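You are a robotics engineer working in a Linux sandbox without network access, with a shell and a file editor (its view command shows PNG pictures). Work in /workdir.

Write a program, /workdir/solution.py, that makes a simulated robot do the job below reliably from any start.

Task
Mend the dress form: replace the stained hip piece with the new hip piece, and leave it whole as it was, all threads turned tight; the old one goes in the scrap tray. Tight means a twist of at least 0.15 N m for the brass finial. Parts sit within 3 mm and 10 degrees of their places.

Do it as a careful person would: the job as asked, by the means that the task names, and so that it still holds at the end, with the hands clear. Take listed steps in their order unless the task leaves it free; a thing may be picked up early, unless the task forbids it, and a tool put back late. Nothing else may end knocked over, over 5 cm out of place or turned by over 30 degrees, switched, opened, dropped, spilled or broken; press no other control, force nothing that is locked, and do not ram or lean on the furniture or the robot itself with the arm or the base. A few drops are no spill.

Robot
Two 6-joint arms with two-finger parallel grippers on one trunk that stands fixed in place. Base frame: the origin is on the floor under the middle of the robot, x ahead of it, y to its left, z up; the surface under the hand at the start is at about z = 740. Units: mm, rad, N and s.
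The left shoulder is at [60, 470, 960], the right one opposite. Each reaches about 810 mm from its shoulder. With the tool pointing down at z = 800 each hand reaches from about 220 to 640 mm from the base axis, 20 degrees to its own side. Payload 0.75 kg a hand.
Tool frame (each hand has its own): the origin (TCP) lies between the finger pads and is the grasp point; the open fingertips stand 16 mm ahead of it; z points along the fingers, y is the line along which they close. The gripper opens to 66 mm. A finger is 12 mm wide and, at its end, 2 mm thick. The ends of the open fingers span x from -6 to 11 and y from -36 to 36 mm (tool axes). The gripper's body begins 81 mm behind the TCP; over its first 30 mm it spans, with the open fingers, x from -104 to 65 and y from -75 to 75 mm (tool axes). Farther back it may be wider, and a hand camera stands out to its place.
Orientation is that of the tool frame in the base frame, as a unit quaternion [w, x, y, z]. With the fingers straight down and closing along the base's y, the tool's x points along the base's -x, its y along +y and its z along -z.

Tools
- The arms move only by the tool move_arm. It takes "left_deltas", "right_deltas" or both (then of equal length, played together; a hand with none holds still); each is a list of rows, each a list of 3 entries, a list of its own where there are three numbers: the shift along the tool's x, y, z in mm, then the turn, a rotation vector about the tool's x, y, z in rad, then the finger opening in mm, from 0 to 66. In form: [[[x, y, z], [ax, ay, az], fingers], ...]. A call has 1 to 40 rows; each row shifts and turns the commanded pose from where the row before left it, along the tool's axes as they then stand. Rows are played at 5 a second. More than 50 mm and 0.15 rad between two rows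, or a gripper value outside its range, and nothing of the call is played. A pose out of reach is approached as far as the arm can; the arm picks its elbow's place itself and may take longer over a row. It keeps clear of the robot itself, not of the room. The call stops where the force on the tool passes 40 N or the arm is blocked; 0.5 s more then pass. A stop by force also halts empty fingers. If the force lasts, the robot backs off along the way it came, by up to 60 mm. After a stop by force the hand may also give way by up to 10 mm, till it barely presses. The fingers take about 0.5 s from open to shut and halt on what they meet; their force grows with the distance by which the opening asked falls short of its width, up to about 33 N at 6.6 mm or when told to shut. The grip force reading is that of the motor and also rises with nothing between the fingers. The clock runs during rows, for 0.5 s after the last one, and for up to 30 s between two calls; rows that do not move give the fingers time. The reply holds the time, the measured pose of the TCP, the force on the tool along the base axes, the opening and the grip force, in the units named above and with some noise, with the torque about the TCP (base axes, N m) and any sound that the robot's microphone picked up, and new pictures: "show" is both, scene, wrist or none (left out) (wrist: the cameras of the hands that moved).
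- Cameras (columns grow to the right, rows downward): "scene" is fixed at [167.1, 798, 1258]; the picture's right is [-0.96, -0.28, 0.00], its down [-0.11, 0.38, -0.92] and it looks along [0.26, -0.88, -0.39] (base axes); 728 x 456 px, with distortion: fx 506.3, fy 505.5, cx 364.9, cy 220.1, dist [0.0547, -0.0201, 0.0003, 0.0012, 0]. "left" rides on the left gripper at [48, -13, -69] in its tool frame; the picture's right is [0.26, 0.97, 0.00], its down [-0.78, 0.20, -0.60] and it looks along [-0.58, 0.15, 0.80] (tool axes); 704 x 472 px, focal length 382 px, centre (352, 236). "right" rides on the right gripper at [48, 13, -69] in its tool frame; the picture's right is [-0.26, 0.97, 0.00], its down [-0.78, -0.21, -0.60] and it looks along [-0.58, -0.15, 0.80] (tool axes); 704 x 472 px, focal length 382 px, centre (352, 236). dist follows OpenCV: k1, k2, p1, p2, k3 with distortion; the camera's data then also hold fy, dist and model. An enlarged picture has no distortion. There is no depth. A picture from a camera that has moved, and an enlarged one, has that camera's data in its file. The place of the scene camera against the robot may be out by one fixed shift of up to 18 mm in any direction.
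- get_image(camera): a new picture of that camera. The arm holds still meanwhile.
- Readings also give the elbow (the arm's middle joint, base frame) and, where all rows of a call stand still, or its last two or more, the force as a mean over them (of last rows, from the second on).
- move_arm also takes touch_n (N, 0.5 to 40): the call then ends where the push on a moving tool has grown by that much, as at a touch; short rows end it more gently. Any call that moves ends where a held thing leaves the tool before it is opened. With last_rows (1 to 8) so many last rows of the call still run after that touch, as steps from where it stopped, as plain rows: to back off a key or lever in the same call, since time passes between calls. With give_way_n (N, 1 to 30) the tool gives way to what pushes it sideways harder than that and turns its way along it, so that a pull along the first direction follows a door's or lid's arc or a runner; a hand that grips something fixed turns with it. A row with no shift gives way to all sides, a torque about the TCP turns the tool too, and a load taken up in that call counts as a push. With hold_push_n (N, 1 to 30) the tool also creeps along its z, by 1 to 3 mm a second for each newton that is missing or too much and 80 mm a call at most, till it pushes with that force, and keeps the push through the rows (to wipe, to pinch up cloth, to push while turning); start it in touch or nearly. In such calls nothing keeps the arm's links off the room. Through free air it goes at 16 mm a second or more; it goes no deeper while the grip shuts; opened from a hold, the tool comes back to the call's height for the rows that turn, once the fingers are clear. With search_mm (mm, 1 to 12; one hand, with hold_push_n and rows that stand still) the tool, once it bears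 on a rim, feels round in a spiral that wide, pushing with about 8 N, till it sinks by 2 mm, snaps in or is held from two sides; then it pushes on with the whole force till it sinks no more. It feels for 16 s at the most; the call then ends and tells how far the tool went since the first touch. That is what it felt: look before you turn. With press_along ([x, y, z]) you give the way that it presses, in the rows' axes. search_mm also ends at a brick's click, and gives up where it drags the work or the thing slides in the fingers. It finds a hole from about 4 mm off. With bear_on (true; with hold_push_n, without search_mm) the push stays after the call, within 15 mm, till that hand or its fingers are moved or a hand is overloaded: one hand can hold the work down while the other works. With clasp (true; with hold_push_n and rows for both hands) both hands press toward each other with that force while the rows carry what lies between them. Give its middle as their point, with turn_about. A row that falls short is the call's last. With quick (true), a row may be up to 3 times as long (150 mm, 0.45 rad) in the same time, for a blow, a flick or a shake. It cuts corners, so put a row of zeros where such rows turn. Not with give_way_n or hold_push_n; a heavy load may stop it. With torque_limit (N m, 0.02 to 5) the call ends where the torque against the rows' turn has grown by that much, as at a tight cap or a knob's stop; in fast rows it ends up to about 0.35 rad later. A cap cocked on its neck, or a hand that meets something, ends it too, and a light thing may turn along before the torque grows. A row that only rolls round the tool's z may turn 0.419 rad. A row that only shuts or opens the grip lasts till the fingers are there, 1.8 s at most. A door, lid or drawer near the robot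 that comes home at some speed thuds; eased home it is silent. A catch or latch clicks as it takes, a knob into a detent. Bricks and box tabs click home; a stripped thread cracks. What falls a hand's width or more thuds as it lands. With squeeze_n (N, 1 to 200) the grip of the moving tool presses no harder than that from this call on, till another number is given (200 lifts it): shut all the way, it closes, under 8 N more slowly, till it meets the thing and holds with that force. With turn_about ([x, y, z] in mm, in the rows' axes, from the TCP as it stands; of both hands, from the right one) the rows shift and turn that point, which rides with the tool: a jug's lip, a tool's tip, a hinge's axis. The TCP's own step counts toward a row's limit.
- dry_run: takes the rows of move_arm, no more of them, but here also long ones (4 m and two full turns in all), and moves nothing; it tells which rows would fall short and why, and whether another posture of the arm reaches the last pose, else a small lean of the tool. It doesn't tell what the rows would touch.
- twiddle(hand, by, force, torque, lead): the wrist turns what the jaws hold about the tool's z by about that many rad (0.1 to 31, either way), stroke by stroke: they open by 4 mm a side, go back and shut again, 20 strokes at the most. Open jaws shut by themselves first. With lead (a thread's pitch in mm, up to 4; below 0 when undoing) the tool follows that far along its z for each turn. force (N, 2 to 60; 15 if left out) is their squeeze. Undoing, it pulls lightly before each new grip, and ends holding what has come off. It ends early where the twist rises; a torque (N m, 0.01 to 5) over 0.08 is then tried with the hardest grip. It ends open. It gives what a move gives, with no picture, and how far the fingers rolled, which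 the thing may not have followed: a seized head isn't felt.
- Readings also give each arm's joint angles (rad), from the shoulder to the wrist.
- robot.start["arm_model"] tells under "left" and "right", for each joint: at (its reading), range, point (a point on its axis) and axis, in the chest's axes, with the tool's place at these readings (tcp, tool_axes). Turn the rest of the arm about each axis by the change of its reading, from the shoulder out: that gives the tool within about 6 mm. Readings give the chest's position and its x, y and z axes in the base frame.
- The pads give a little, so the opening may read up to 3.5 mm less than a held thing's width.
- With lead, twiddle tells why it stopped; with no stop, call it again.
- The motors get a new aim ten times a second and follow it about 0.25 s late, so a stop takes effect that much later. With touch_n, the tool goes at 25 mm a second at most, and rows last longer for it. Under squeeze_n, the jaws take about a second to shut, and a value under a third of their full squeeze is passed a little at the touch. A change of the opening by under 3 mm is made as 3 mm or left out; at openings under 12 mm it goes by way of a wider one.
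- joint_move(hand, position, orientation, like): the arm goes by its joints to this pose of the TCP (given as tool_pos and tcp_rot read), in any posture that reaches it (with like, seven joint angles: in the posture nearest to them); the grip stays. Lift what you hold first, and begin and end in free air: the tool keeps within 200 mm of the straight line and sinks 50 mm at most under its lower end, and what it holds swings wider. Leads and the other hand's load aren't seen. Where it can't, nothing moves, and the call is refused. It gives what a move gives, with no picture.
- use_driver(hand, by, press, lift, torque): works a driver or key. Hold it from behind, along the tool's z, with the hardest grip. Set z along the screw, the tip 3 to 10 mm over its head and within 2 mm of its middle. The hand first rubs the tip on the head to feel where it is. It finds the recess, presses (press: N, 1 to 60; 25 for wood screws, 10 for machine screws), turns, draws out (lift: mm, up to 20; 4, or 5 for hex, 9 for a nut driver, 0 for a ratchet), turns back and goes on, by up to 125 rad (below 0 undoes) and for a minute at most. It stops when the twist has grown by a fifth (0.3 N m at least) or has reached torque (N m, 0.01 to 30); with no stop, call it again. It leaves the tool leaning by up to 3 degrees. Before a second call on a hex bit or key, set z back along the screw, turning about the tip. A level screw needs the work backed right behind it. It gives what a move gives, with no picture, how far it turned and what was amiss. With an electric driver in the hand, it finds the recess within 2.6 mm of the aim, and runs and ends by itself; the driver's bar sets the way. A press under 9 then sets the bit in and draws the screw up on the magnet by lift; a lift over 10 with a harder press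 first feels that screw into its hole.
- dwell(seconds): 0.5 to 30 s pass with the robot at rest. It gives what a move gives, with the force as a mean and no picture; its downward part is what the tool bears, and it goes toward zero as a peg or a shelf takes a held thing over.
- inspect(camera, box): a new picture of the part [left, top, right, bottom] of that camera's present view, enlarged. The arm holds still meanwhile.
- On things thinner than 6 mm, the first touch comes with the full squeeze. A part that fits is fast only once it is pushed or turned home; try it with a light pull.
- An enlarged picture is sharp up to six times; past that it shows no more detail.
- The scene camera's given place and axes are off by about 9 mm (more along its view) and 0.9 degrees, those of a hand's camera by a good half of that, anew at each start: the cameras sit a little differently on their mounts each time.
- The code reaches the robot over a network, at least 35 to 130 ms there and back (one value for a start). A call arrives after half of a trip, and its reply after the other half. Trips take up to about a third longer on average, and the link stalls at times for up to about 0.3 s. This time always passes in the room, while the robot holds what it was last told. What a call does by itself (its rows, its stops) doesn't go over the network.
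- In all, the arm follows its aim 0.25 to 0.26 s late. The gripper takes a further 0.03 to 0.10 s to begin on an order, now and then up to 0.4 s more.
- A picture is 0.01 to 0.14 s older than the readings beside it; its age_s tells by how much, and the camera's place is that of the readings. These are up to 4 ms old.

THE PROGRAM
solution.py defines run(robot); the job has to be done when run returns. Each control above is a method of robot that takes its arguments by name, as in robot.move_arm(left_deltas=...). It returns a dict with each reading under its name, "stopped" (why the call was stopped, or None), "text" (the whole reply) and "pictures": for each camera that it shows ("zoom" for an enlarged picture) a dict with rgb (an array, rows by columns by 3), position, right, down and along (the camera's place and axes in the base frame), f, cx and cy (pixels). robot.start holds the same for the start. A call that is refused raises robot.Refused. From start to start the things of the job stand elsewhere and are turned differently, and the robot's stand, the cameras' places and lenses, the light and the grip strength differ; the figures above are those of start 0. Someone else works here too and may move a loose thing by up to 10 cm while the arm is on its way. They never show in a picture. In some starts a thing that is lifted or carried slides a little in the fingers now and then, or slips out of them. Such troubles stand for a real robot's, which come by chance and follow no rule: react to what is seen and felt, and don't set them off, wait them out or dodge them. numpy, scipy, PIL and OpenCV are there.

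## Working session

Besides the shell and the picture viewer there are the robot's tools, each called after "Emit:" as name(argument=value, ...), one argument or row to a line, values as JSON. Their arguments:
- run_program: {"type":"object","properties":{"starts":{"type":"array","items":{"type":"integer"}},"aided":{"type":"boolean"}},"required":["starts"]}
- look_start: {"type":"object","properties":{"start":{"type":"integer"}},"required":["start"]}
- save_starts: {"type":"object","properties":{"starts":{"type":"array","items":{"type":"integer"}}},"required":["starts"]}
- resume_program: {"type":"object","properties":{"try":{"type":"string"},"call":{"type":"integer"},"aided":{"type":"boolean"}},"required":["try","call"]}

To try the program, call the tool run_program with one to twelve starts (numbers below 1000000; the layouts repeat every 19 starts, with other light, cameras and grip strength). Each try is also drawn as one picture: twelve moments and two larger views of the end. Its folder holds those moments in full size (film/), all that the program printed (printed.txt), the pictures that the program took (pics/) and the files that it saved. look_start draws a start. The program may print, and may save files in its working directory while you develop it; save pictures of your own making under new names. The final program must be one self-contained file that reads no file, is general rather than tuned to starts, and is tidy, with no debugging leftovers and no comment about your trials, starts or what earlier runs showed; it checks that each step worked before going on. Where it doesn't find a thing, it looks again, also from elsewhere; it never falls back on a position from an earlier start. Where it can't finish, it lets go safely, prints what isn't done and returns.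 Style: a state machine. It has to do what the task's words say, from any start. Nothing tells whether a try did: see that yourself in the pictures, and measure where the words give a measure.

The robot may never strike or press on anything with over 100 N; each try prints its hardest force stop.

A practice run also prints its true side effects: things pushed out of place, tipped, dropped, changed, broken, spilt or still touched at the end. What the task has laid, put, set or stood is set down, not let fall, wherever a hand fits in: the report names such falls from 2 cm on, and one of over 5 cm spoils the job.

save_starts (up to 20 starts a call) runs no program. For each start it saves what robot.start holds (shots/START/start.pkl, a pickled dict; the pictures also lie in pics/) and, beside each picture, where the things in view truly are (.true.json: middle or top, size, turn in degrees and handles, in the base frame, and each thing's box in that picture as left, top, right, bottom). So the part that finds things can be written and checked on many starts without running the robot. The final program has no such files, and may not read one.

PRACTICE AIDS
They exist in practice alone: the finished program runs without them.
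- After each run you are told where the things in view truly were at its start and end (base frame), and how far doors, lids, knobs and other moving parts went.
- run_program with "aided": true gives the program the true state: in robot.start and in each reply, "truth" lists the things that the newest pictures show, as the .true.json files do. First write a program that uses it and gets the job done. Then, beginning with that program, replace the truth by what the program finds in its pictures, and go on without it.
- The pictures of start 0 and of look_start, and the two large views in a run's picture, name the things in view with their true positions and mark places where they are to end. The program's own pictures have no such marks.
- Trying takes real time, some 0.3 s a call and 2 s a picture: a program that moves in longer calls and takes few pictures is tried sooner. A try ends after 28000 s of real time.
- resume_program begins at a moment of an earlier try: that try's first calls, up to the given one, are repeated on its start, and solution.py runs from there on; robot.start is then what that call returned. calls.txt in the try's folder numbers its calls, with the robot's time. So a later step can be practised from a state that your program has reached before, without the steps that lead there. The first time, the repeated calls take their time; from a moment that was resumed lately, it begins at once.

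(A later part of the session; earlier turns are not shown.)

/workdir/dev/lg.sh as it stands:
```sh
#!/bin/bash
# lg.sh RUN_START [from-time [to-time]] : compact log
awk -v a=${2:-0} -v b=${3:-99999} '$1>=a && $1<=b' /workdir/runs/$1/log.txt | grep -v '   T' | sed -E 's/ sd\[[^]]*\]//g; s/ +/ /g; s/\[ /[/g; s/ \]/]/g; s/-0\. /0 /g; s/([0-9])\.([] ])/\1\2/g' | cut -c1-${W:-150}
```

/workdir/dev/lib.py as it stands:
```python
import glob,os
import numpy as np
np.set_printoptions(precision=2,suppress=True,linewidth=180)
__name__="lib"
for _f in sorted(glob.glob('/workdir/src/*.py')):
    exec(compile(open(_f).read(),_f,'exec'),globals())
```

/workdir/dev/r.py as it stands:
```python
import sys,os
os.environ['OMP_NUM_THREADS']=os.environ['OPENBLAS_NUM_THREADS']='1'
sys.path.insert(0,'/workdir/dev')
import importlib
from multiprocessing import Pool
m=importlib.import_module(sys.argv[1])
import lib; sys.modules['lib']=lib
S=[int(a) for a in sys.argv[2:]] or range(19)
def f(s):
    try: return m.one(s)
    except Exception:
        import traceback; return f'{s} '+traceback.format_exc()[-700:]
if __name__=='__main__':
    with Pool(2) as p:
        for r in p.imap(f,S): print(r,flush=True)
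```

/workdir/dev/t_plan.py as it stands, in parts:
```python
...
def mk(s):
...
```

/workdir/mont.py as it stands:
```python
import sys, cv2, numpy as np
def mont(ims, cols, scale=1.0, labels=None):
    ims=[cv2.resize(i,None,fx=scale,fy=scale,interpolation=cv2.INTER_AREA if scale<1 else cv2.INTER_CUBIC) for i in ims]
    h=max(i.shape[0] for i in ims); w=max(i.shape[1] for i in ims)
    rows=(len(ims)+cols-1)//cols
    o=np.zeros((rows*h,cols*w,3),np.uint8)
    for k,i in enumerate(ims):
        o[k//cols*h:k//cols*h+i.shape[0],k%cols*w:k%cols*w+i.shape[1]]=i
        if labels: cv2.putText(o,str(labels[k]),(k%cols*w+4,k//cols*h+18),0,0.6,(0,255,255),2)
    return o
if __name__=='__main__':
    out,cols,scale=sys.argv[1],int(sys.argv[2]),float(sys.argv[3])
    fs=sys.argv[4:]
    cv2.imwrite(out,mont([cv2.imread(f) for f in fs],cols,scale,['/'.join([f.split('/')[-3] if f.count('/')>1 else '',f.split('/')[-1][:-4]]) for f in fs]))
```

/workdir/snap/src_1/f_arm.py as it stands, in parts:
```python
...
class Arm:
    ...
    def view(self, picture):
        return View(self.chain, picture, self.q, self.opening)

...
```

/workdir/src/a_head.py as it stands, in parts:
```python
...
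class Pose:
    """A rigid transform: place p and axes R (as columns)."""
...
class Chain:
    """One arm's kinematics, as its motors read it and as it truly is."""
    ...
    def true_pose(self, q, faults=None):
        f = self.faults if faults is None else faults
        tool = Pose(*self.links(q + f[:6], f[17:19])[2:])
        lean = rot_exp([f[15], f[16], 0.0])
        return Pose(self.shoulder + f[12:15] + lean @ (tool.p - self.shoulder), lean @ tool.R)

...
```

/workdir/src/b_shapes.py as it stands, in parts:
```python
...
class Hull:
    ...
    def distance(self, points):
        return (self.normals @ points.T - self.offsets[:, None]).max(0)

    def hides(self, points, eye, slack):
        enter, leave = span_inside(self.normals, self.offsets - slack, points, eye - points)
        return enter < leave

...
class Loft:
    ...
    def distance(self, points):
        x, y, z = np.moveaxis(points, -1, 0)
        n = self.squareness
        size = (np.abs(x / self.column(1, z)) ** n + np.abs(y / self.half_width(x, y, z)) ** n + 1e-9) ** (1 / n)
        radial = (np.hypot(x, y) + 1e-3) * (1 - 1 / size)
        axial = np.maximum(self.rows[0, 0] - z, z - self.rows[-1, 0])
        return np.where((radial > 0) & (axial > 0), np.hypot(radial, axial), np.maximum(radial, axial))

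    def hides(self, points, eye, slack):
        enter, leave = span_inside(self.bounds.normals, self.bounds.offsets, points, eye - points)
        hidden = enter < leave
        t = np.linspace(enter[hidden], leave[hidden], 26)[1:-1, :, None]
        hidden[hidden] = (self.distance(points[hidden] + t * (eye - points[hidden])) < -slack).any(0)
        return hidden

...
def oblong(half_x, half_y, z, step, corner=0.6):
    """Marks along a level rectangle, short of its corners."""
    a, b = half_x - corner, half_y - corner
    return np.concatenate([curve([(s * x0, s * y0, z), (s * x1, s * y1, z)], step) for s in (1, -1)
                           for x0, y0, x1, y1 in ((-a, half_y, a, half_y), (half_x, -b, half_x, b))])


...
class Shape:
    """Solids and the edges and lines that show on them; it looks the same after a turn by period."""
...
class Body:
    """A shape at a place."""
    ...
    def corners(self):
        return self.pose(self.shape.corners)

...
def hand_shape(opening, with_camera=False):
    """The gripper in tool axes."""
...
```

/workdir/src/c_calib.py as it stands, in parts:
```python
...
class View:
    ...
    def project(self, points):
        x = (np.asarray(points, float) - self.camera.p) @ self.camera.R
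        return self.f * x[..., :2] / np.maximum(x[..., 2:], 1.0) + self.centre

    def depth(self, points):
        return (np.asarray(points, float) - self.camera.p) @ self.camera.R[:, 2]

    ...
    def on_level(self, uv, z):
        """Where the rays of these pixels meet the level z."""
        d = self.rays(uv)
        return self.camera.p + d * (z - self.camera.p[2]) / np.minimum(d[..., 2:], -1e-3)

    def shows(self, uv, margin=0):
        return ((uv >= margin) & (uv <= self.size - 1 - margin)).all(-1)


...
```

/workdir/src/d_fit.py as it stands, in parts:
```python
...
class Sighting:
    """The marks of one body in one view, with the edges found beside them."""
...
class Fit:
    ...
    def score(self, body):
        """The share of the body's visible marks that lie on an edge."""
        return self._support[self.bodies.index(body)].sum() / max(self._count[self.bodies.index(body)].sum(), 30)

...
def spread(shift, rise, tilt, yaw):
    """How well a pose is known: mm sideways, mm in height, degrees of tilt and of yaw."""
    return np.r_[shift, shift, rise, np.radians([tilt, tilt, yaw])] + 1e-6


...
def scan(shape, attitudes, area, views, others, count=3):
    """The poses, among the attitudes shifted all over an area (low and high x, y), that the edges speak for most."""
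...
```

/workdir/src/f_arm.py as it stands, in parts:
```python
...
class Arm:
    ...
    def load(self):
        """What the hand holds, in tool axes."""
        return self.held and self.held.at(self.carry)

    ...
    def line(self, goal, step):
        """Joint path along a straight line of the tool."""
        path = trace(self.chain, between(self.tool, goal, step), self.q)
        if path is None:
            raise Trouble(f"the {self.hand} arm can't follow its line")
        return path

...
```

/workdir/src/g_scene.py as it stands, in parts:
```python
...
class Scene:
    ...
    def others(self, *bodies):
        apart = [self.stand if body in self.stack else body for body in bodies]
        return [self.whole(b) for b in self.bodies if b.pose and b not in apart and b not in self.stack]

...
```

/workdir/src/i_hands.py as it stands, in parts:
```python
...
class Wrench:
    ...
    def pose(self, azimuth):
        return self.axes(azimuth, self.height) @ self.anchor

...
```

View /workdir/v/a.jpg

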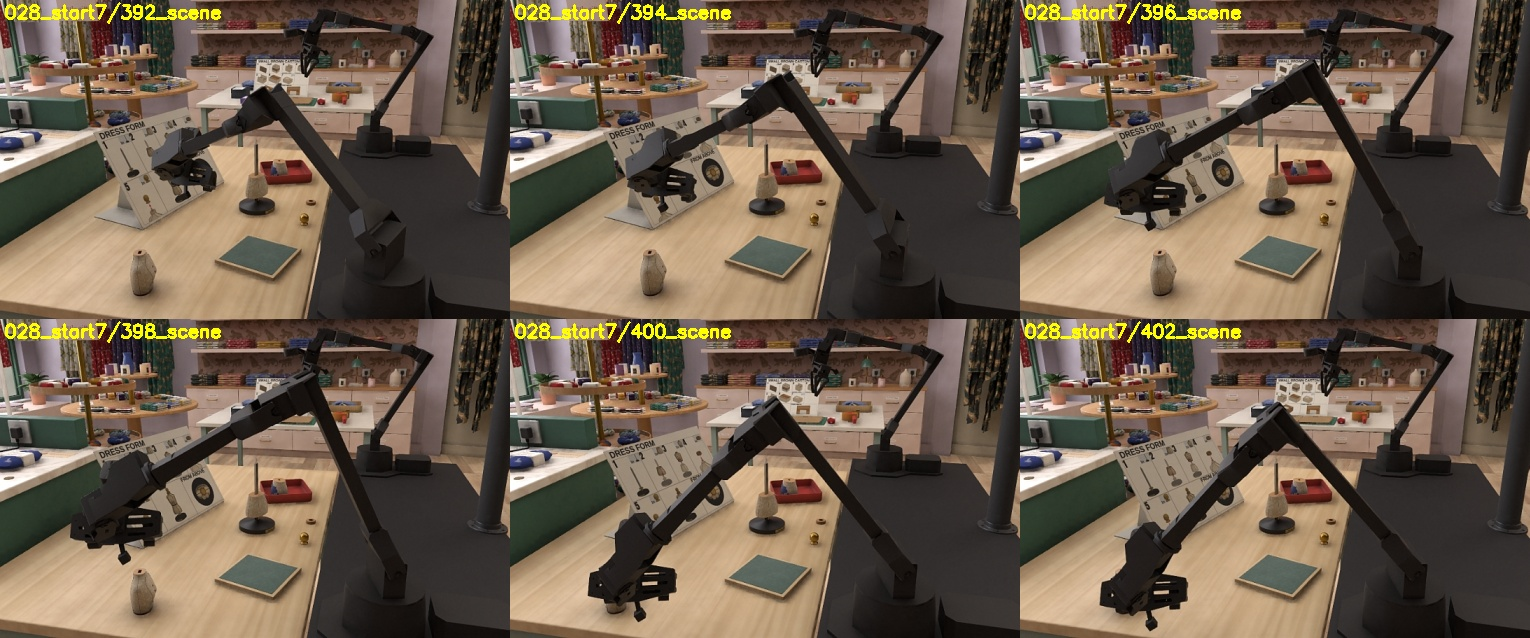

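View /workdir/v/b.jpg

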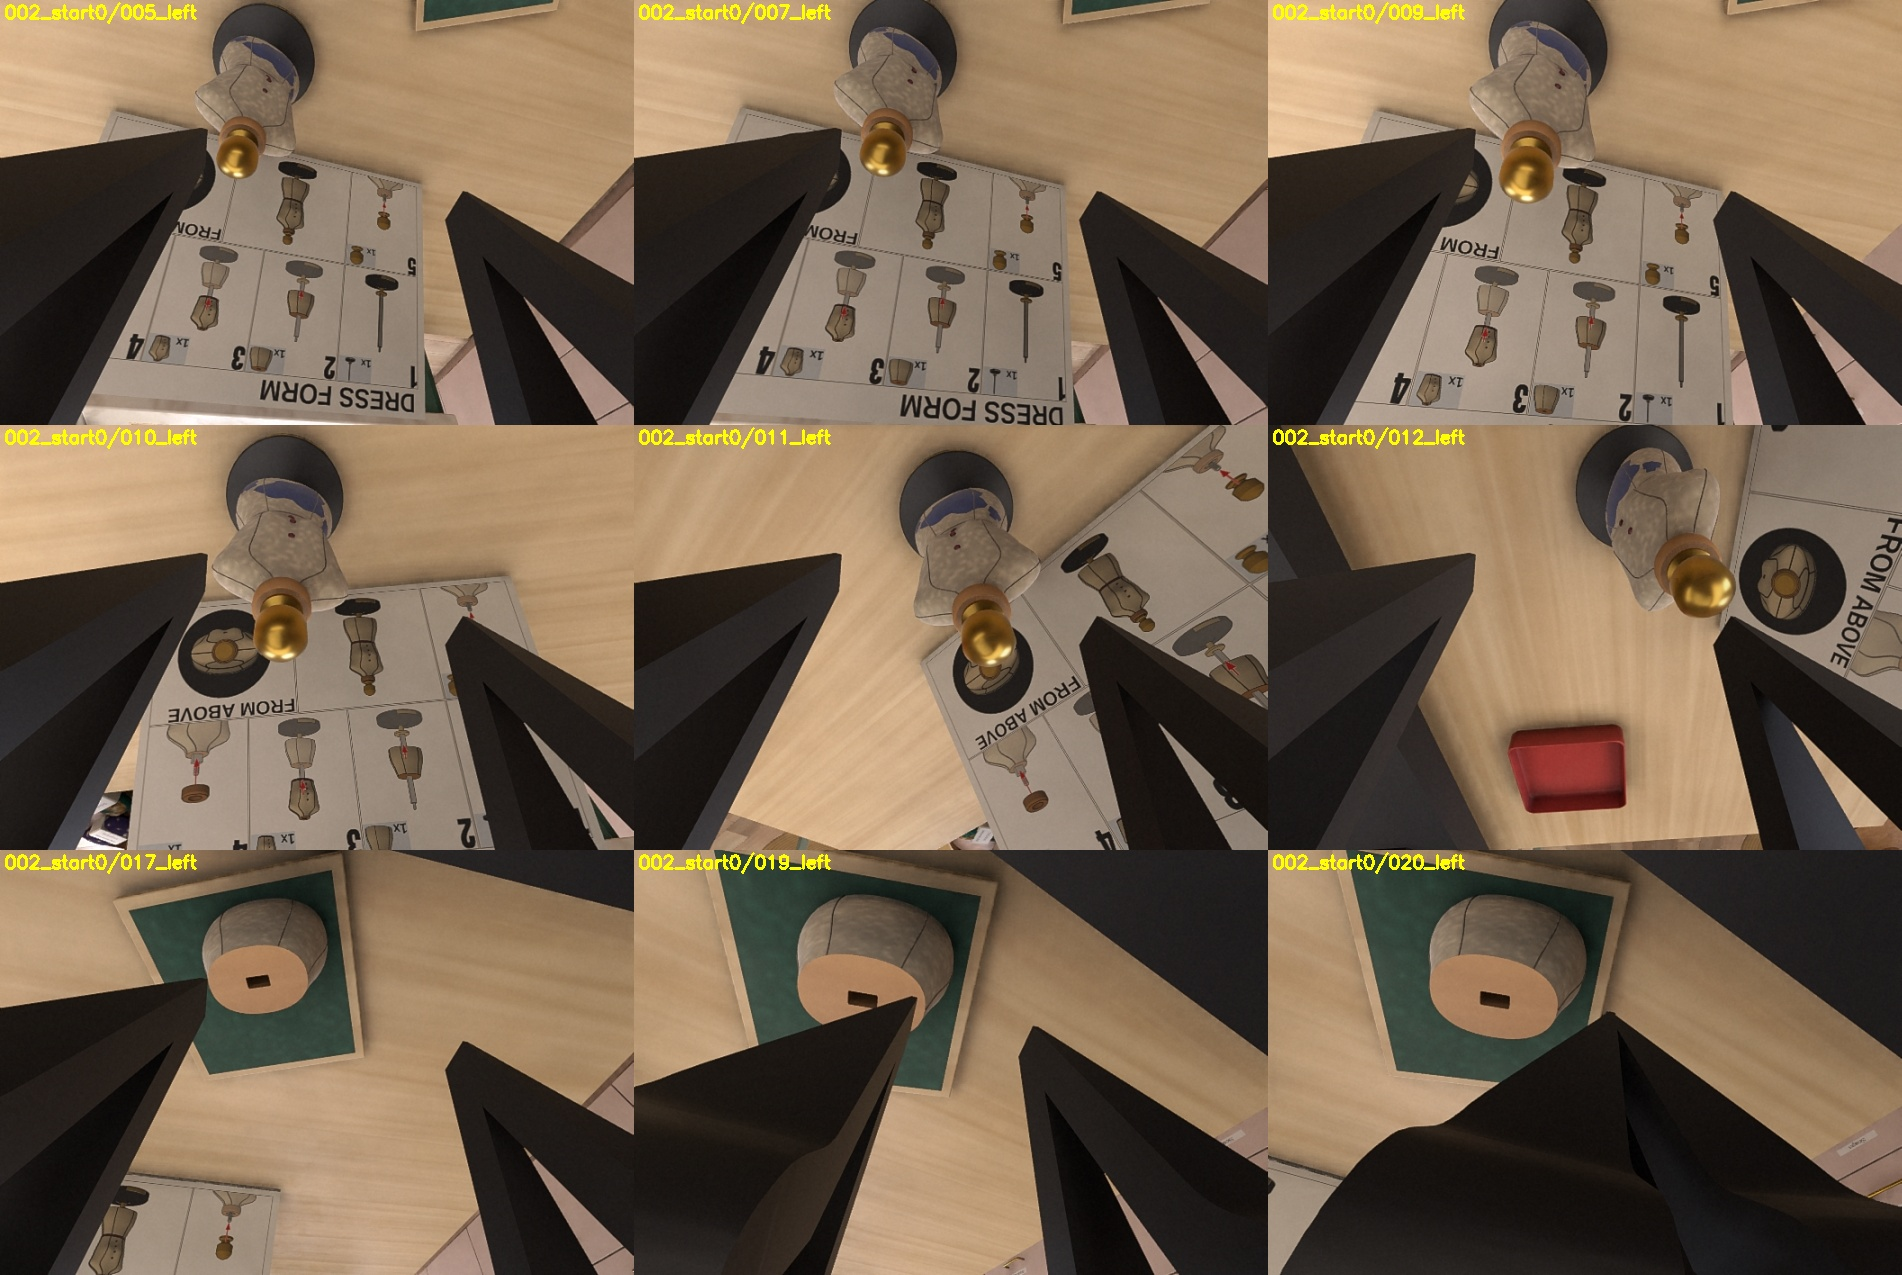

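```bash
cd /workdir; python3 mont.py v/a.jpg 4 0.55 runs/031_start18/f/059.jpg runs/031_start18/f/060.jpg runs/031_start17/f/058.jpg runs/031_start17/f/059.jpg shots/17/pics/000_scene.png shots/18/pics/000_scene.png shots/0/pics/000_scene.png shots/1/pics/000_scene.png
```

```text
(no output)
```

View /workdir/v/a.jpg

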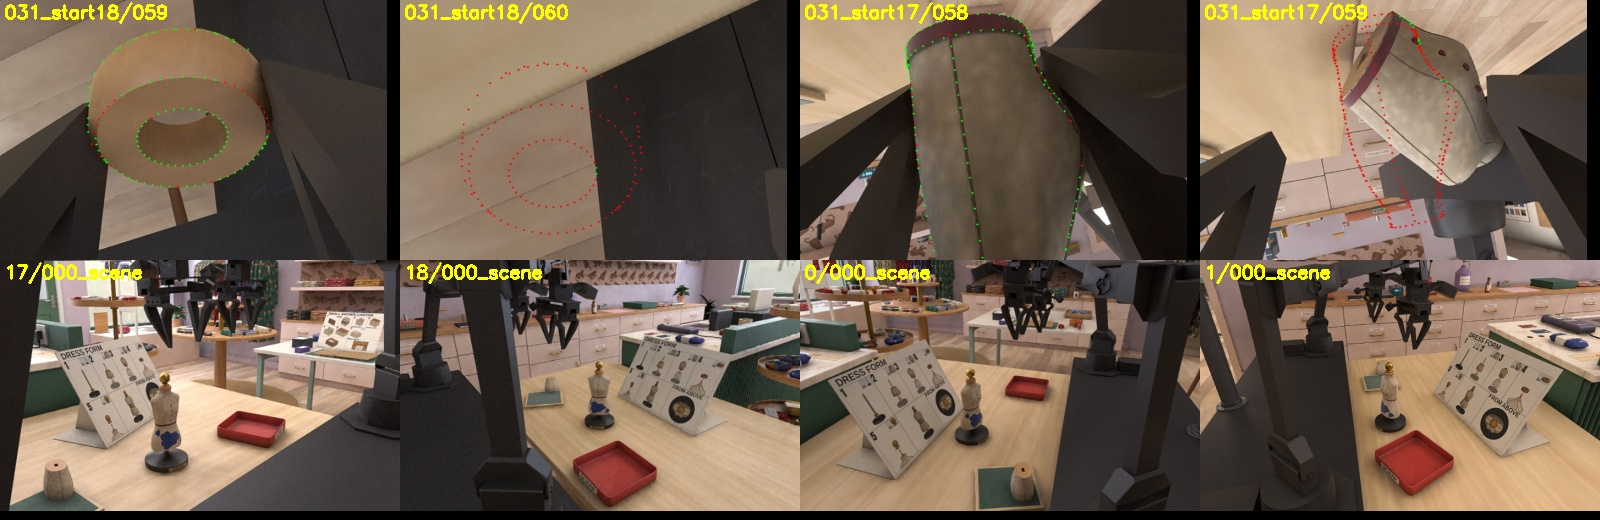

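```bash
cd /workdir; cat dev/dv.py; cat dev/t_survey.py | head -50; python3 - <<'EOF'
import sys; sys.path.insert(0,'/workdir/dev')
from dv import *
D=pickle.load(open('/workdir/dev/cal_17.pkl','rb'));print(D.keys(),len(D['views']))
EOF
```

```text
"offline helpers"
import sys; sys.path.insert(0,'/workdir/dev');sys.path.insert(0,'/workdir')
from lib import *
import pickle,glob,time
from mont import mont
def ld(r,chains=None):
    D=pickle.load(open(glob.glob(f'/workdir/runs/{r}_*/log.pkl')[0],'rb'));V=D['views']
    for v in V:
        v._tones={}
        if isinstance(getattr(v,'other',None),Pose): v.other=None
        if chains: v.chain=chains['left' if v.chain.side>0 else 'right']
        v.update()
    return V
def draw(v,bodies,others=(),z=2,crop=True,cam=None,size=700):
    w=v if cam is None else cam
    S=[Sighting(b,w,[o for o in list(bodies)+list(others) if o is not b],1.0) for b in bodies]
    uv=np.concatenate([s.uv for s in S])
    lo,hi=np.zeros(2),v.size.astype(float)
    if crop and len(uv):
        c=(uv.min(0)+uv.max(0))/2;h=(uv.max(0)-uv.min(0)).max()/2*1.12+8;lo,hi=c-h,c+h
    z=size/(hi-lo).max()
    M=np.array([[-z,0,z*hi[0]],[0,-z,z*hi[1]]])
    im=cv2.warpAffine(v.rgb[...,::-1].copy(),M,tuple(np.int32((hi-lo)*z+0.01)),flags=cv2.INTER_CUBIC)
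    im=(255*(im/255.)**0.8).astype(np.uint8)
    for b,s in zip(bodies,S):
        votes=s.pull(b.pose,w.camera,0.2)[4]
        for u,k in zip(s.uv,votes):
            p=(M@np.r_[u,1]*16).astype(int);cv2.circle(im,tuple(p),24,(0,255,0) if k>0.4 else (0,0,255),-1,cv2.LINE_AA,4)
    return im
def show(ims,cols,scale=1.0,labels=None,out='/workdir/v/a.jpg'): cv2.imwrite(out,mont(ims,cols,scale,labels))
def tpose(v,name):
    t=[t for t in v.truth if name in t['name']][0];c=t['centre'];return Pose([c[0],c[1],t['foot_top_z'][0]],rot_z(np.radians(t['yaw'])))
from dv import *
s0=pickle.load(open('/workdir/shots/0/start.pkl','rb'))
rng=np.random.default_rng(1)
ch=Chain('left',s0)
# synthetic features: leaflet, table things
lf=np.c_[rng.uniform(0,1,250),rng.uniform(-210,210,250)]
F=np.r_[np.c_[570+190*lf[:,0],30+lf[:,1],745+260*lf[:,0]],np.c_[rng.uniform(250,520,40),rng.uniform(-350,420,40),rng.uniform(740,800,40)],
        np.c_[rng.uniform(1000,2500,120),rng.uniform(-1500,1500,120),rng.uniform(0,1000,120)]]
Z=np.array([(x,y,780.) for x in range(220,601,60) for y in range(-500,501,62)])
H=hand_shape(66,True);hb=Body('h',hand_shape(66),Pose())
def vis(cam,tool,X):
    x=cam.inv()(X);uv=382*x[:,:2]/np.maximum(x[:,2:],1)
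    ok=(x[:,2]>50)&(np.abs(uv[:,0])<335)&(np.abs(uv[:,1])<220)
    ok[ok]=~hb.at(tool).hides(X[ok],cam.p,-2);return ok,x
C=[]
while len(C)<900:
    q=rng.uniform([-1.2,-0.9,0.6,-2,-1.4,-2.6],[0.3,0.7,2.5,2,1.95,2.6])
    if abs(q[4])<0.35: continue
    T=ch.true_pose(q);c=T(H.corners)
    if c[:,2].min()<1050 or c[:,0].max()>640 or c[:,1].min()<-10 or c[:,0].min()<150 or T.p[2]>1220: continue
    if Space(ch,740,np.zeros((0,4))).clearance(q,66)<45: continue
    cam=ch.camera_pose(q);ok,x=vis(cam,T,F);z,xz=vis(cam,T,Z)
    if ok[:250].sum()<60 or z.sum()<15: continue
    cov=z*np.clip((750-np.linalg.norm(xz,axis=1))/300,0,1)
    S=Calibration._slopes(ch.camera_pose,ch,q)
    sight=F-cam.p;zz=np.maximum(x[:,2:],40)
    lens=np.concatenate([np.tile(np.eye(2),(len(x),1,1)),-(x[:,:2]/zz)[...,None]],2)
    bp=(382*ok[:,None]/zz/0.8)[...,None]*lens@cam.R.T
    bc=np.concatenate([-bp,bp@cross_matrices(sight)],2)@S
    C.append((q,cov,np.einsum('nki,nkj->ij',bc,bc),np.einsum('nki,nkj->nij',bc,bp),np.einsum('nki,nkj->nij',bp,bp),cam.p))
W=[q for P in (Pose([450,60,970],aim(-45,70)),Pose([450,60,820],aim(-80,28)),Pose([400,300,790],aim(-30,60)),Pose([400,0,1000],aim(-90,28))) for q in ch.postures(P)[:1]]
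SW=[Calibration._slopes(ch.true_pose,ch,q)*np.array([1,1,1,100,100,100])[:,None] for q in W]
def value(I):
    A=sum(C[i][2] for i in I)+np.diag([1e4]+[1]*11+[100]*5+[1,1]);B=sum(C[i][3] for i in I);D=sum(C[i][4] for i in I)+1e-7*np.eye(3)
    P=np.linalg.inv(A-np.einsum('nij,njk,nlk->il',B,np.linalg.inv(D),B,optimize=True))
    d=np.sqrt(np.mean([np.trace(s@P@s.T) for s in SW]))
    cov=sum(C[i][1] for i in I).reshape(7,-1);cov=cov+cov[:,::-1]
    return d+0.6*np.mean(np.maximum(4-cov,0)**2),d,cov
I=list(rng.choice(len(C),8));best=value(I)[0]
for it in range(5000):
    J=list(I);J[it%8]=rng.integers(len(C));v=value(J)[0]
    if v<best: I,best=J,v
print(value(I)[1]);print(value(I)[2].round(1))
home=np.array([-0.2,-0.3,1.8,0,1.5,0.2])
o=min(itertools.permutations(I),key=lambda p:sum(np.abs((C[a][0]-C[b][0])*[3,3,3,1,1,1]).max() for a,b in zip(p,p[1:]))+np.abs(C[p[-1]][0]-home).max()+np.abs(C[p[0]][0]-[-.8,0,1.3,0,1.8,-.8]).max())
for i in o: print(C[i][0].round(2).tolist(),C[i][5].round())
dict_keys(['views', 'truth', 'log', 'points']) 18
```

```bash
cd /workdir; cat > dev/t_table.py <<'EOF'
from dv import *
def mosaic(views,z,step=6.0,area=((100,-900),(1100,900))):
    g=np.mgrid[area[0][0]:area[1][0]:step,area[0][1]:area[1][1]:step].transpose(1,2,0);P=np.c_[g.reshape(-1,2),np.full(g[...,0].size,z)]
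    L=[]
    for v in views:
        uv=v.project(P);ok=v.shows(uv,2)&(v.depth(P)>50)
        for h in v.hands: ok[ok]=~h.hides(P[ok],v.camera.p,-4)
        im=cv2.remap(v.rgb,uv.reshape(*g.shape).astype(np.float32),None,cv2.INTER_LINEAR).astype(np.float32)
        im[~ok.reshape(g.shape[:2])]=np.nan;L.append(im)
    return np.array(L)
def one(s):
    D=pickle.load(open(f'/workdir/dev/cal_{s}.pkl','rb'))
    import warnings;warnings.simplefilter('ignore')
    m=np.nan_to_num(np.nanmedian(mosaic(D['views'],740.),0)).astype(np.uint8)[::-1,::-1,::-1].copy()
    for x in (250,550): cv2.line(m,(0,int((1100-x)/6)),(300,int((1100-x)/6)),(255,0,0),1)
    for y in (-456,456): cv2.line(m,(int((900-y)/6),0),(int((900-y)/6),200),(255,0,0),1)
    cv2.imwrite(f'/tmp/tb_{s:02d}.png',m);return ''
EOF
cd dev; python3 r.py t_table >/dev/null; cd ..; python3 mont.py v/a.jpg 5 1.25 /tmp/tb_*.png
```

```text
(no output)
```

View /workdir/v/a.jpg

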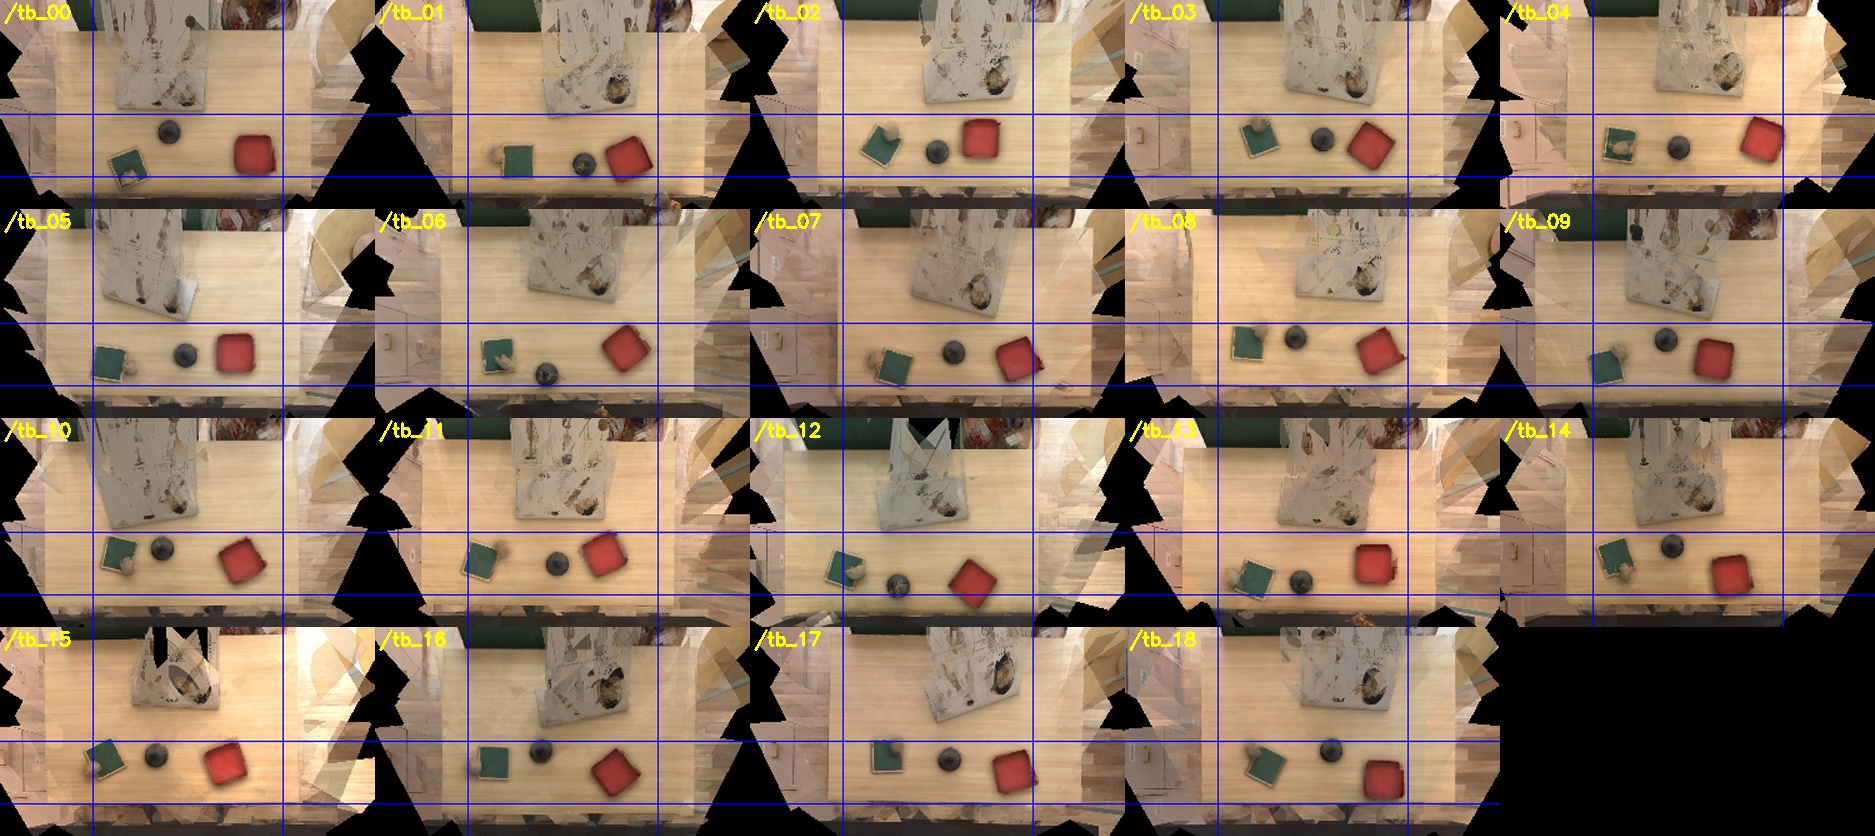

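```bash
cd /workdir; cat > dev/t_table2.py <<'EOF'
from t_plan import *
def table_shape(a=381,b=610):
    return Shape([box((-a, a), (-b, b), (-20, 0))], [oblong(a, b, 0, 10.0)], np.pi)
def one(s):
    J=mk(s);sc=J.scene;D=pickle.load(open(f'/workdir/dev/cal_{s}.pkl','rb'));V=D['views']
    for v in V: v._tones={}
    t=time.time();sh=table_shape();o=f'{s}'
    for p in scan(sh,[Pose([0,0,740])],((450,-200),(750,200)),V,sc.others(),2):
        b=Body('t',sh,p);f=Fit({b:spread(10,2,0.01,1)},V,sc.others(),20);o+=f' | {p.p[:2]} -> {f.pose(b).p.round()} {np.degrees(f.pose(b).yaw()):.1f} s{f.score(b):.2f}'
        # per-edge residual
        r={}
        for S in f.sightings:
            if len(S.marks)==0: continue
            S2=Sighting(b.at(f.pose(b)),S.view,sc.others(),10)
            if len(S2.marks)==0: continue
            k=S2.strengths[:,0]>0.5;g=S2.view.on_level(S2.uv+S2.normals*S2.offsets[:,:1],f.pose(b).p[2]);l=f.pose(b).inv()(g)
            for m,x in zip(S2.marks[k],l[k]):
                ax=0 if abs(abs(m[0])-381)<0.1 else 1;r.setdefault((ax,np.sign(m[ax])),[]).append(x[ax])
        o+=' '+' '.join(f'{np.median(r[k]):.0f}({len(r[k])})' for k in sorted(r))
    return o+f' {time.time()-t:.0f}s'
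EOF
cd dev; python3 r.py t_table2
```

```text
0 | [548.  24.] -> [552.  22. 752.] -0.1 s0.43 -381(401) 381(323) -609(156) 609(99) 2s
1 | [548. -88.] -> [551. -88. 746.] -0.2 s0.57 -381(363) 381(328) -607(14) 610(374) 2s
2 | [590. -32.] -> [583. -36. 737.] -0.6 s0.46 -381(566) -610(188) 610(212) 2s
3 | [590. -32.] -> [582. -25. 738.] 0.5 s0.47 -381(548) -610(124) 610(337) 2s
4 | [590. -32.] -> [591. -35. 741.] -0.6 s0.47 -381(573) 373(1) -610(116) 610(324) 2s
5 | [590.  66.] -> [582.  66. 739.] -0.7 s0.43 -381(534) -610(249) 610(145) 2s
6 | [590. -32.] -> [594. -29. 739.] 0.4 s0.46 -381(559) 378(1) -610(153) 610(251) 2s
7 | [ 590. -130.] -> [ 584. -134.  740.] -0.1 s0.47 -381(544) -610(108) 610(416) 2s
8 | [632. -32.] -> [634. -37. 742.] -0.4 s0.49 -381(761) -610(171) 610(258) | [548. -32.] -> [549. -36. 743.] -0.4 s0.37 -381(295) 363(16) -610(140) 610(228) 2s
9 | [548. 122.] -> [554. 126. 747.] 0.4 s0.48 -381(365) 382(365) -610(324) 600(22) 2s
10 | [576.  80.] -> [577.  74. 737.] 0.3 s0.45 -381(654) -610(286) 610(148) 2s
11 | [576.  66.] -> [580.  67. 737.] -0.4 s0.50 -381(637) 400(1) -610(377) 610(153) 2s
12 | [548. 122.] -> [550. 121. 751.] -0.1 s0.47 -381(437) 381(357) -610(338) 607(75) 2s
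13 | [562.  10.] -> [559.  15. 747.] -0.7 s0.54 -381(273) 381(376) -609(182) 607(58) 2s
14 | [590. -32.] -> [584. -30. 738.] -0.1 s0.51 -381(605) -610(140) 610(326) 2s
15 | [632.  80.] -> [631.  76. 738.] 0.7 s0.48 -381(731) 416(8) -610(367) 609(219) 2s
16 | [590. -32.] -> [582. -35. 739.] -0.1 s0.38 -381(603) -610(148) 610(233) 2s
17 | [646. -88.] -> [639. -92. 738.] -0.9 s0.52 -381(756) 393(10) -610(169) 610(331) | [534. -88.] -> [533. -91. 737.] -0.9 s0.52 -381(350) 382(17) -610(128) 610(292) 2s
18 | [632. -74.] -> [636. -80. 739.] 0.1 s0.51 -381(733) -610(135) 610(420) | [534. -74.] -> [529. -80. 738.] 0.1 s0.48 -381(331) 381(24) -610(104) 610(372) 2s
```

```bash
cd /workdir; cat > /tmp/t.py <<'EOF'
import sys; sys.path.insert(0,'/workdir/dev')
from dv import *
D=pickle.load(open(sorted(glob.glob('/workdir/runs/031_start18/s2*.pkl'))[0],'rb'))
ch={h:Chain(h,D['start']) for h in HANDS}
for h,a in zip(HANDS,D['arms']): ch[h].faults=a['faults']
f=open('/workdir/runs/031_start18/servo.pkl','rb');R=[]
while True:
    try: R.append(pickle.load(f))
    except EOFError: break
for r in R:
    if r['t']>515 and r['t']<1240:
        c=ch[r['hand']];b=Body('h',hand_shape(66,True),c.true_pose(r['q']))
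        d=[b.distance(np.array([p])).min() for p in ([503,287,778.],[594,271,771.])]
        if min(d)<130 or b.corners[:,2].min()<850: print(r['t'],r['hand'],b.pose.p.round(),'low',b.corners[:,2].min().round(),np.round(d),r['F'])
EOF
python3 /tmp/t.py; W=120 dev/lg.sh 031_start18 517 910 | grep -v ' go ' | head -30
```

```text
517.1 right [265.  -2. 801.] low 782.0 [254. 257.] [1.4, 0.9, -0.3]
682.8 right [ 399. -321.  824.] low 788.0 [433. 456.] [0.0, -0.2, -0.8]
689.1 right [ 475. -324.  833.] low 815.0 [369. 384.] [0.4, 0.3, -0.1]
781.5 right [ 490. -263.  818.] low 800.0 [465. 435.] [1.4, 1.0, -0.8]
787.7 right [ 419. -206.  810.] low 773.0 [337. 391.] [0.3, -0.6, 0.5]
839.7 left [429. 302. 817.] low 800.0 [68. 99.] [-2.1, 0.7, 0.5]
847.0 left [376. 352. 807.] low 770.0 [133. 168.] [1.5, 0.2, -0.2]
899.1 right [ 475. -324.  825.] low 807.0 [371. 386.] [-0.2, -0.4, 0.6]
906.7 right [ 414. -223.  816.] low 779.0 [417. 449.] [0.3, 1.1, -0.4]
1093.1 right [ 417. -264.  815.] low 797.0 [415. 457.] [-0.8, 0.3, 0.5]
1099.5 right [ 511. -321.  814.] low 781.0 [361. 361.] [2.0, 0.9, 0.3]
1132.6 right [ 386. -223.  801.] low 764.0 [451. 461.] [0.2, 1.1, -0.4]
1140.8 right [ 448. -323.  809.] low 791.0 [359. 343.] [0.3, 0.5, 0.1]
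1189.4 left [618. 329. 818.] low 800.0 [90. 51.] [-1.9, 0.4, -0.1]
1195.0 left [582. 261. 820.] low 788.0 [73. 34.] [-1.0, 1.6, 0.1]
 517.1 glide right [265 -3 801] left [-0.8 -0.5 0.7 -0.2 0.4 -0.1] F [1.4, 0.9, -0.3]
 517.1 fit#60 1 neck ring s0.03 n136 d[-0.1 6.1 0.6 -0.2 0.2 0]
 517.1 !! Lost('the neck ring is not where it was')
 517.1 == recover call 209 
 541.6 fit#61 4 neck ring s0.33 n289 d[1.5 -1.7 1.3 9.7 -5.4 6.6]
 541.6 fit#62 4 neck ring s0.25 n569 d[-0.2 0.4 3.3 0.2 -4 -5.7]
 541.6 fit#63 4 neck ring s0.33 n588 d[-0.8 -2.3 -0.8 -0.6 4 -3.8]
 541.6 fit#64 4 neck ring s0.21 n571 d[0.7 1.8 -2.4 0.2 -4.5 -6.7]
 565.8 fit#65 2 neck ring s0.09 n164 d[-2.2 2.3 1.5 3.3 -0.2 0.5]
 646.8 fit#66 16 neck ring s0.20 n858 d[-3.1 -0.3 -0.7 -13.3 8.2 -7.7]
 646.8 fit#67 16 neck ring s0.25 n1628 d[0.7 1.7 1.8 1.5 -4 2.6]
 646.8 fit#68 16 neck ring s0.37 n874 d[-1.9 0.2 6.3 15.9 -9.7 -6.3]
 646.8 fit#69 16 neck ring s0.25 n1686 d[-0.1 3.4 2.3 -2.4 -4.4 1.8]
 689.1 fit#70 2 neck ring s0.11 n190 d[-0.5 3 -3 -1 6.7 4.2]
 710.9 fit#71 4 neck ring s0.17 n160 d[1.5 -2 -2.5 0.5 -7.7 -7.9]
 710.9 fit#72 4 neck ring s0.11 n235 d[0.4 -0.2 -0.9 -0.6 5.2 -4.5]
 710.9 fit#73 4 neck ring s0.24 n530 d[0.4 -0.8 1.9 -2.5 -4.8 2.2]
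 710.9 fit#74 4 neck ring s0.27 n529 d[-0.5 -1 0.8 -4.7 -8.8 2]
 710.9 fit#75 4 neck ring s0.26 n505 d[0.2 0.7 1.5 -5.1 -9.4 1.6]
 730.9 fit#76 4 neck ring s0.09 n250 d[1.5 3.2 6.4 -3.8 0.5 3.1]
 730.9 fit#77 4 neck ring s0.11 n322 d[0.1 -3.7 3.6 -12 4.9 6.2]
 730.9 fit#78 4 neck ring s0.15 n32 d[0.2 -3.4 -1.8 3.2 1.4 1.6]
 730.9 fit#79 4 neck ring s0.21 n492 d[1.3 2.8 -2.7 -1.6 -3.3 1.1]
 730.9 fit#80 4 neck ring s0.24 n500 d[2.6 3.4 -3.2 -1.8 -3.8 2.7]
 730.9 fit#81 4 neck ring s0.23 n493 d[2.9 4.4 -2.6 -1.9 -3.6 2.6]
 758.7 fit#82 4 neck ring s0.25 n141 d[-2.4 2.3 2.7 -1.1 10.3 0.5]
 758.7 fit#83 4 neck ring s0.29 n57 d[-4.7 -0.2 1.6 -1.1 3 -2.2]
 758.7 fit#84 4 neck ring s0.24 n324 d[2 0.9 -0.5 -4.2 1.5 -7.5]
 758.7 fit#85 4 neck ring s0.28 n494 d[0.5 -0.1 3.4 6.7 -2 -2.4]
 758.7 fit#86 4 neck ring s0.27 n504 d[1.1 -0.6 2.5 5.5 2.8 1.5]
```

```bash
cd /workdir; W=150 dev/lg.sh 031_start0 785 850 | grep -v settle| head -16; grep '   T' runs/031_start0/log.txt | awk '$1>780 && $1<860' | grep -o '^ *[0-9.]*\|brass[^;]*' | paste - -; echo; W=150 dev/lg.sh 031_start5 835 925 | head -60;  grep '   T' runs/031_start5/log.txt | awk '$1>800 && $1<930' | grep -o '^ *[0-9.]*\|oak[^;]*\|dress[^;]*' | paste - - -
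```

```text
 785.1 go right [1.3 0.63 1.53 1.37 -0.86 0.28] err [-0.1 0.5 1.2]
 785.1 fit#88 1 neck ring s0.72 n133 d[-0.2 0 -1.7 -3.4 -0.3 -0] | stand s0.61 n150 d[0.2 0.2 -0.1 0 0 0.3]
 785.1 == decide call 322 
 785.1 == take call 322 finial
 785.1 way left dip72 az-144 cost24 [438.5 418.9 740.9] yaw-24 tilt0.7 1s
 796.8 go right [0 -0.51 1.87 0 1.5 -0.3] err [1 -0.3 0.2]
 800.4 go left [0 0.55 1.69 -0.25 1.17 2.59] err [-0.5 0.6 -0.3]
 800.4 fit#89 1 finial s0.00 n129 d[-1 0.3 0.2 0 0 -0]
 800.4 !! Lost('the finial is not where it was')
 800.4 == recover call 326 
 802.9 go left [0.26 0.33 1.47 -0.2 1.45 2.28] err [-0.4 1.3 0.2]
 807.1 go left [0.48 -0.01 2.01 -0.45 1.37 0.88] err [-0.9 0.1 0.3]
 809.9 go left [-0.34 -0.37 2.29 0.02 1.05 -0.47] err [-1.1 0.3 -0.8]
 813.1 go left [-0.55 0.13 1.75 0.12 1.27 -1.75] err [0.4 0.3 -1.1]
 813.1 fit#90 4 finial s0.78 n462 d[0.5 0 -0.8 -0.4 0.5 0.8]
 816.9 go left [-0.47 0.44 1.9 0.39 1.24 -1.23] err [-1 0.1 -0.9]
 785.1	brass finial [439.0, 418.0, 756.0] 47.0 0
 785.1	brass finial [439.0, 418.0, 756.0] 47.0 0
 800.4	brass finial [395.0, 450.0, 756.0] 43.0 0
 822.2	brass finial [395.0, 450.0, 756.0] 43.0 0
 822.2	brass finial [395.0, 450.0, 756.0] 43.0 0
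 835.8	brass finial [395.0, 450.0, 805.0] 44.0 0

 842.1 go right [1 0.62 0.84 -0.1 1.36 0.37] err [-0.9 1.4 0.8]
 842.1 fit#94 1 neck ring s0.72 n121 d[0 0 0 0 -0.1 0]
 847.0 go left [-0.49 0.24 1.77 -1.18 1.03 1.75] err [0.1 1.5 0.4]
 853.1 go left [-1.21 0.04 2.05 -1.87 -0.5 1.52] err [-0.8 0.6 -0.1]
 853.1 fit#95 2 neck ring s0.69 n244 d[-0.8 0.9 -0.5 1.2 0.3 -0] | stand s0.54 n302 d[-0.5 0.3 0.6 0 0 -0.4]
 855.2 glide right [393 6 988] left [0.7 -0.1 -0.1 0.1 -0.1 -0.4] F [-0.2, 0.9, 0.3]
 857.0 glide right [393 6 972] left [0.2 1.3 3.5 0.5 -0.2 -0] F [-0.7, -2.6, -1.3]
 859.3 settle right [0.2 1.3 3.5 0.5 -0.2 -0] -> [-0.4 -0.2 0.4 -0.1 0.2 -0.1] miss 0.5 n2
 859.3 fit#96 1 neck ring s0.69 n67 d[-0.7 -0.2 0.6 -1 -0.4 -0] | stand s0.44 n125 d[0.3 0 -0.3 0 0 -0.1]
 861.6 glide right [394 6 960] left [0.3 -0.4 0.5 -0.1 0.1 -0.1] F [2.1, 3.8, -0.5]
 863.1 glide right [394 6 955] left [0.4 0.2 -2.2 -0.1 0.1 -0.2] F [-2.0, -1.5, -0.2]
 870.7 go left [-0.62 0.12 2 -1.23 0.66 1.63] err [0 0.7 1]
 870.7 fit#97 1 neck ring s0.67 n81 d[0.3 0.8 1 -0.3 0.1 -0] | stand s0.59 n145 d[0.6 -1 -0.2 0 0 0.2]
 870.7 !! Trouble('the neck ring sticks on the post')
 870.7 == recover call 350 
 873.8 glide right [394 6 1007] left [0.6 0 -2.1 -0.1 -0.1 -0.2] F [-0.5, -0.7, -0.3]
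 873.8 == decide call 351 
 873.8 == put call 351 neck ring
 873.8 way right dip72 az23 cost12 [395.6 7 938] yaw158 tilt0.1 0s
 878.6 go left [0 -0.51 1.87 0 1.5 0.3] err [0.7 1.2 0.3]
 880.7 go right [1.02 0.66 0.78 -0.17 1.43 0.66] err [-0.5 -1.6 -0.6]
 880.7 fit#98 1 neck ring s0.76 n122 d[0.4 -1.8 -0.3 0.1 0.7 0]
 885.6 go left [-0.49 0.24 1.76 -1.18 1.03 1.75] err [0.2 1 0.1]
 891.6 go left [-1.21 0.04 2.05 -1.87 -0.5 1.52] err [0.8 -0.5 -0.8]
 891.6 fit#99 2 neck ring s0.74 n242 d[-1.1 1 -0.2 0.9 -0.1 -0] | stand s0.53 n301 d[-1 1.3 0.5 0 0 -0]
 893.8 glide right [394 7 987] left [-2.2 1.4 -0.9 0.1 0.1 -0.1] F [0.0, 0.4, -0.7]
 895.7 glide right [394 7 971] left [-0.6 0.3 -0.3 -0.1 0.2 0] F [0.5, -0.4, 0.2]
 900.4 settle right [-0.6 0.3 -0.3 -0.1 0.2 0] -> [-0.4 0.3 -1.3 -0.2 0 0.7] miss 0.7 n4
 900.4 fit#100 1 neck ring s0.77 n79 d[-0.7 0.1 0.6 -1 -0.3 0] | stand s0.44 n132 d[0.4 -0.2 -0.2 0 0 -0.2]
 902.8 glide right [395 6 959] left [0.2 0.3 0.5 0.1 0.2 -0.2] F [-0.1, 0.2, -0.5]
 904.4 glide right [395 6 954] left [0.3 0.5 -1.7 0 0.2 0.1] F [-1.8, -2.3, -1.2]
 905.9 glide right [395 6 951] left [-0.3 -0.2 -3.4 -0.2 0.4 -0] F [-1.0, 1.5, 2.1]
 917.6 go left [-0.62 0.13 2 -1.24 0.66 1.65] err [-2.9 0 -1.6]
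 917.6 fit#101 1 neck ring s0.66 n65 d[0.2 0.4 2.6 -0.2 0.2 0] | stand s0.65 n108 d[0.7 -0.5 -0.2 0 0 0.3]
 918.6 jaws right 50.5 {} 50.5
 920.8 glide right [382 1 995] left [-0.4 1.8 1.1 0.1 0 0.1] F [0.0, -1.0, -0.9]
 922.2 go left [-0.62 0.12 1.99 -1.23 0.67 1.64] err [0.6 0.2 -0.1]
 922.2 fit#102 1 neck ring s0.69 n132 d[0.1 0.1 -0.3 0.1 0.5 0] | stand s0.59 n148 d[0.1 -0.1 -0.2 0 0 -0.3]
 922.2 == decide call 376 
 922.2 == take call 376 finial
 922.2 way left dip72 az-72 cost18 [440.8 188.8 740.3] yaw-72 tilt0.8 1s
 833.6	dress form sta [395.0, 9.0, 851.0] -140.0 0	oak neck ring [561.0, -414.0, 795.0] 48.0 0
 870.7	dress form sta [395.0, 9.0, 851.0] -140.0 0	oak neck ring [395.0, 9.0, 946.0] 173.0 0
 873.8	dress form sta [395.0, 9.0, 851.0] -140.0 0	oak neck ring [395.0, 9.0, 996.0] 173.0 0
 873.8	dress form sta [395.0, 9.0, 851.0] -140.0 0	oak neck ring [395.0, 9.0, 996.0] 173.0 0
 922.2	dress form sta [395.0, 9.0, 851.0] -140.0 0	oak neck ring [396.0, 8.0, 943.0] 158.0 0
 922.2	dress form sta [395.0, 9.0, 851.0] -140.0 0	oak neck ring [396.0, 8.0, 943.0] 158.0 0
```

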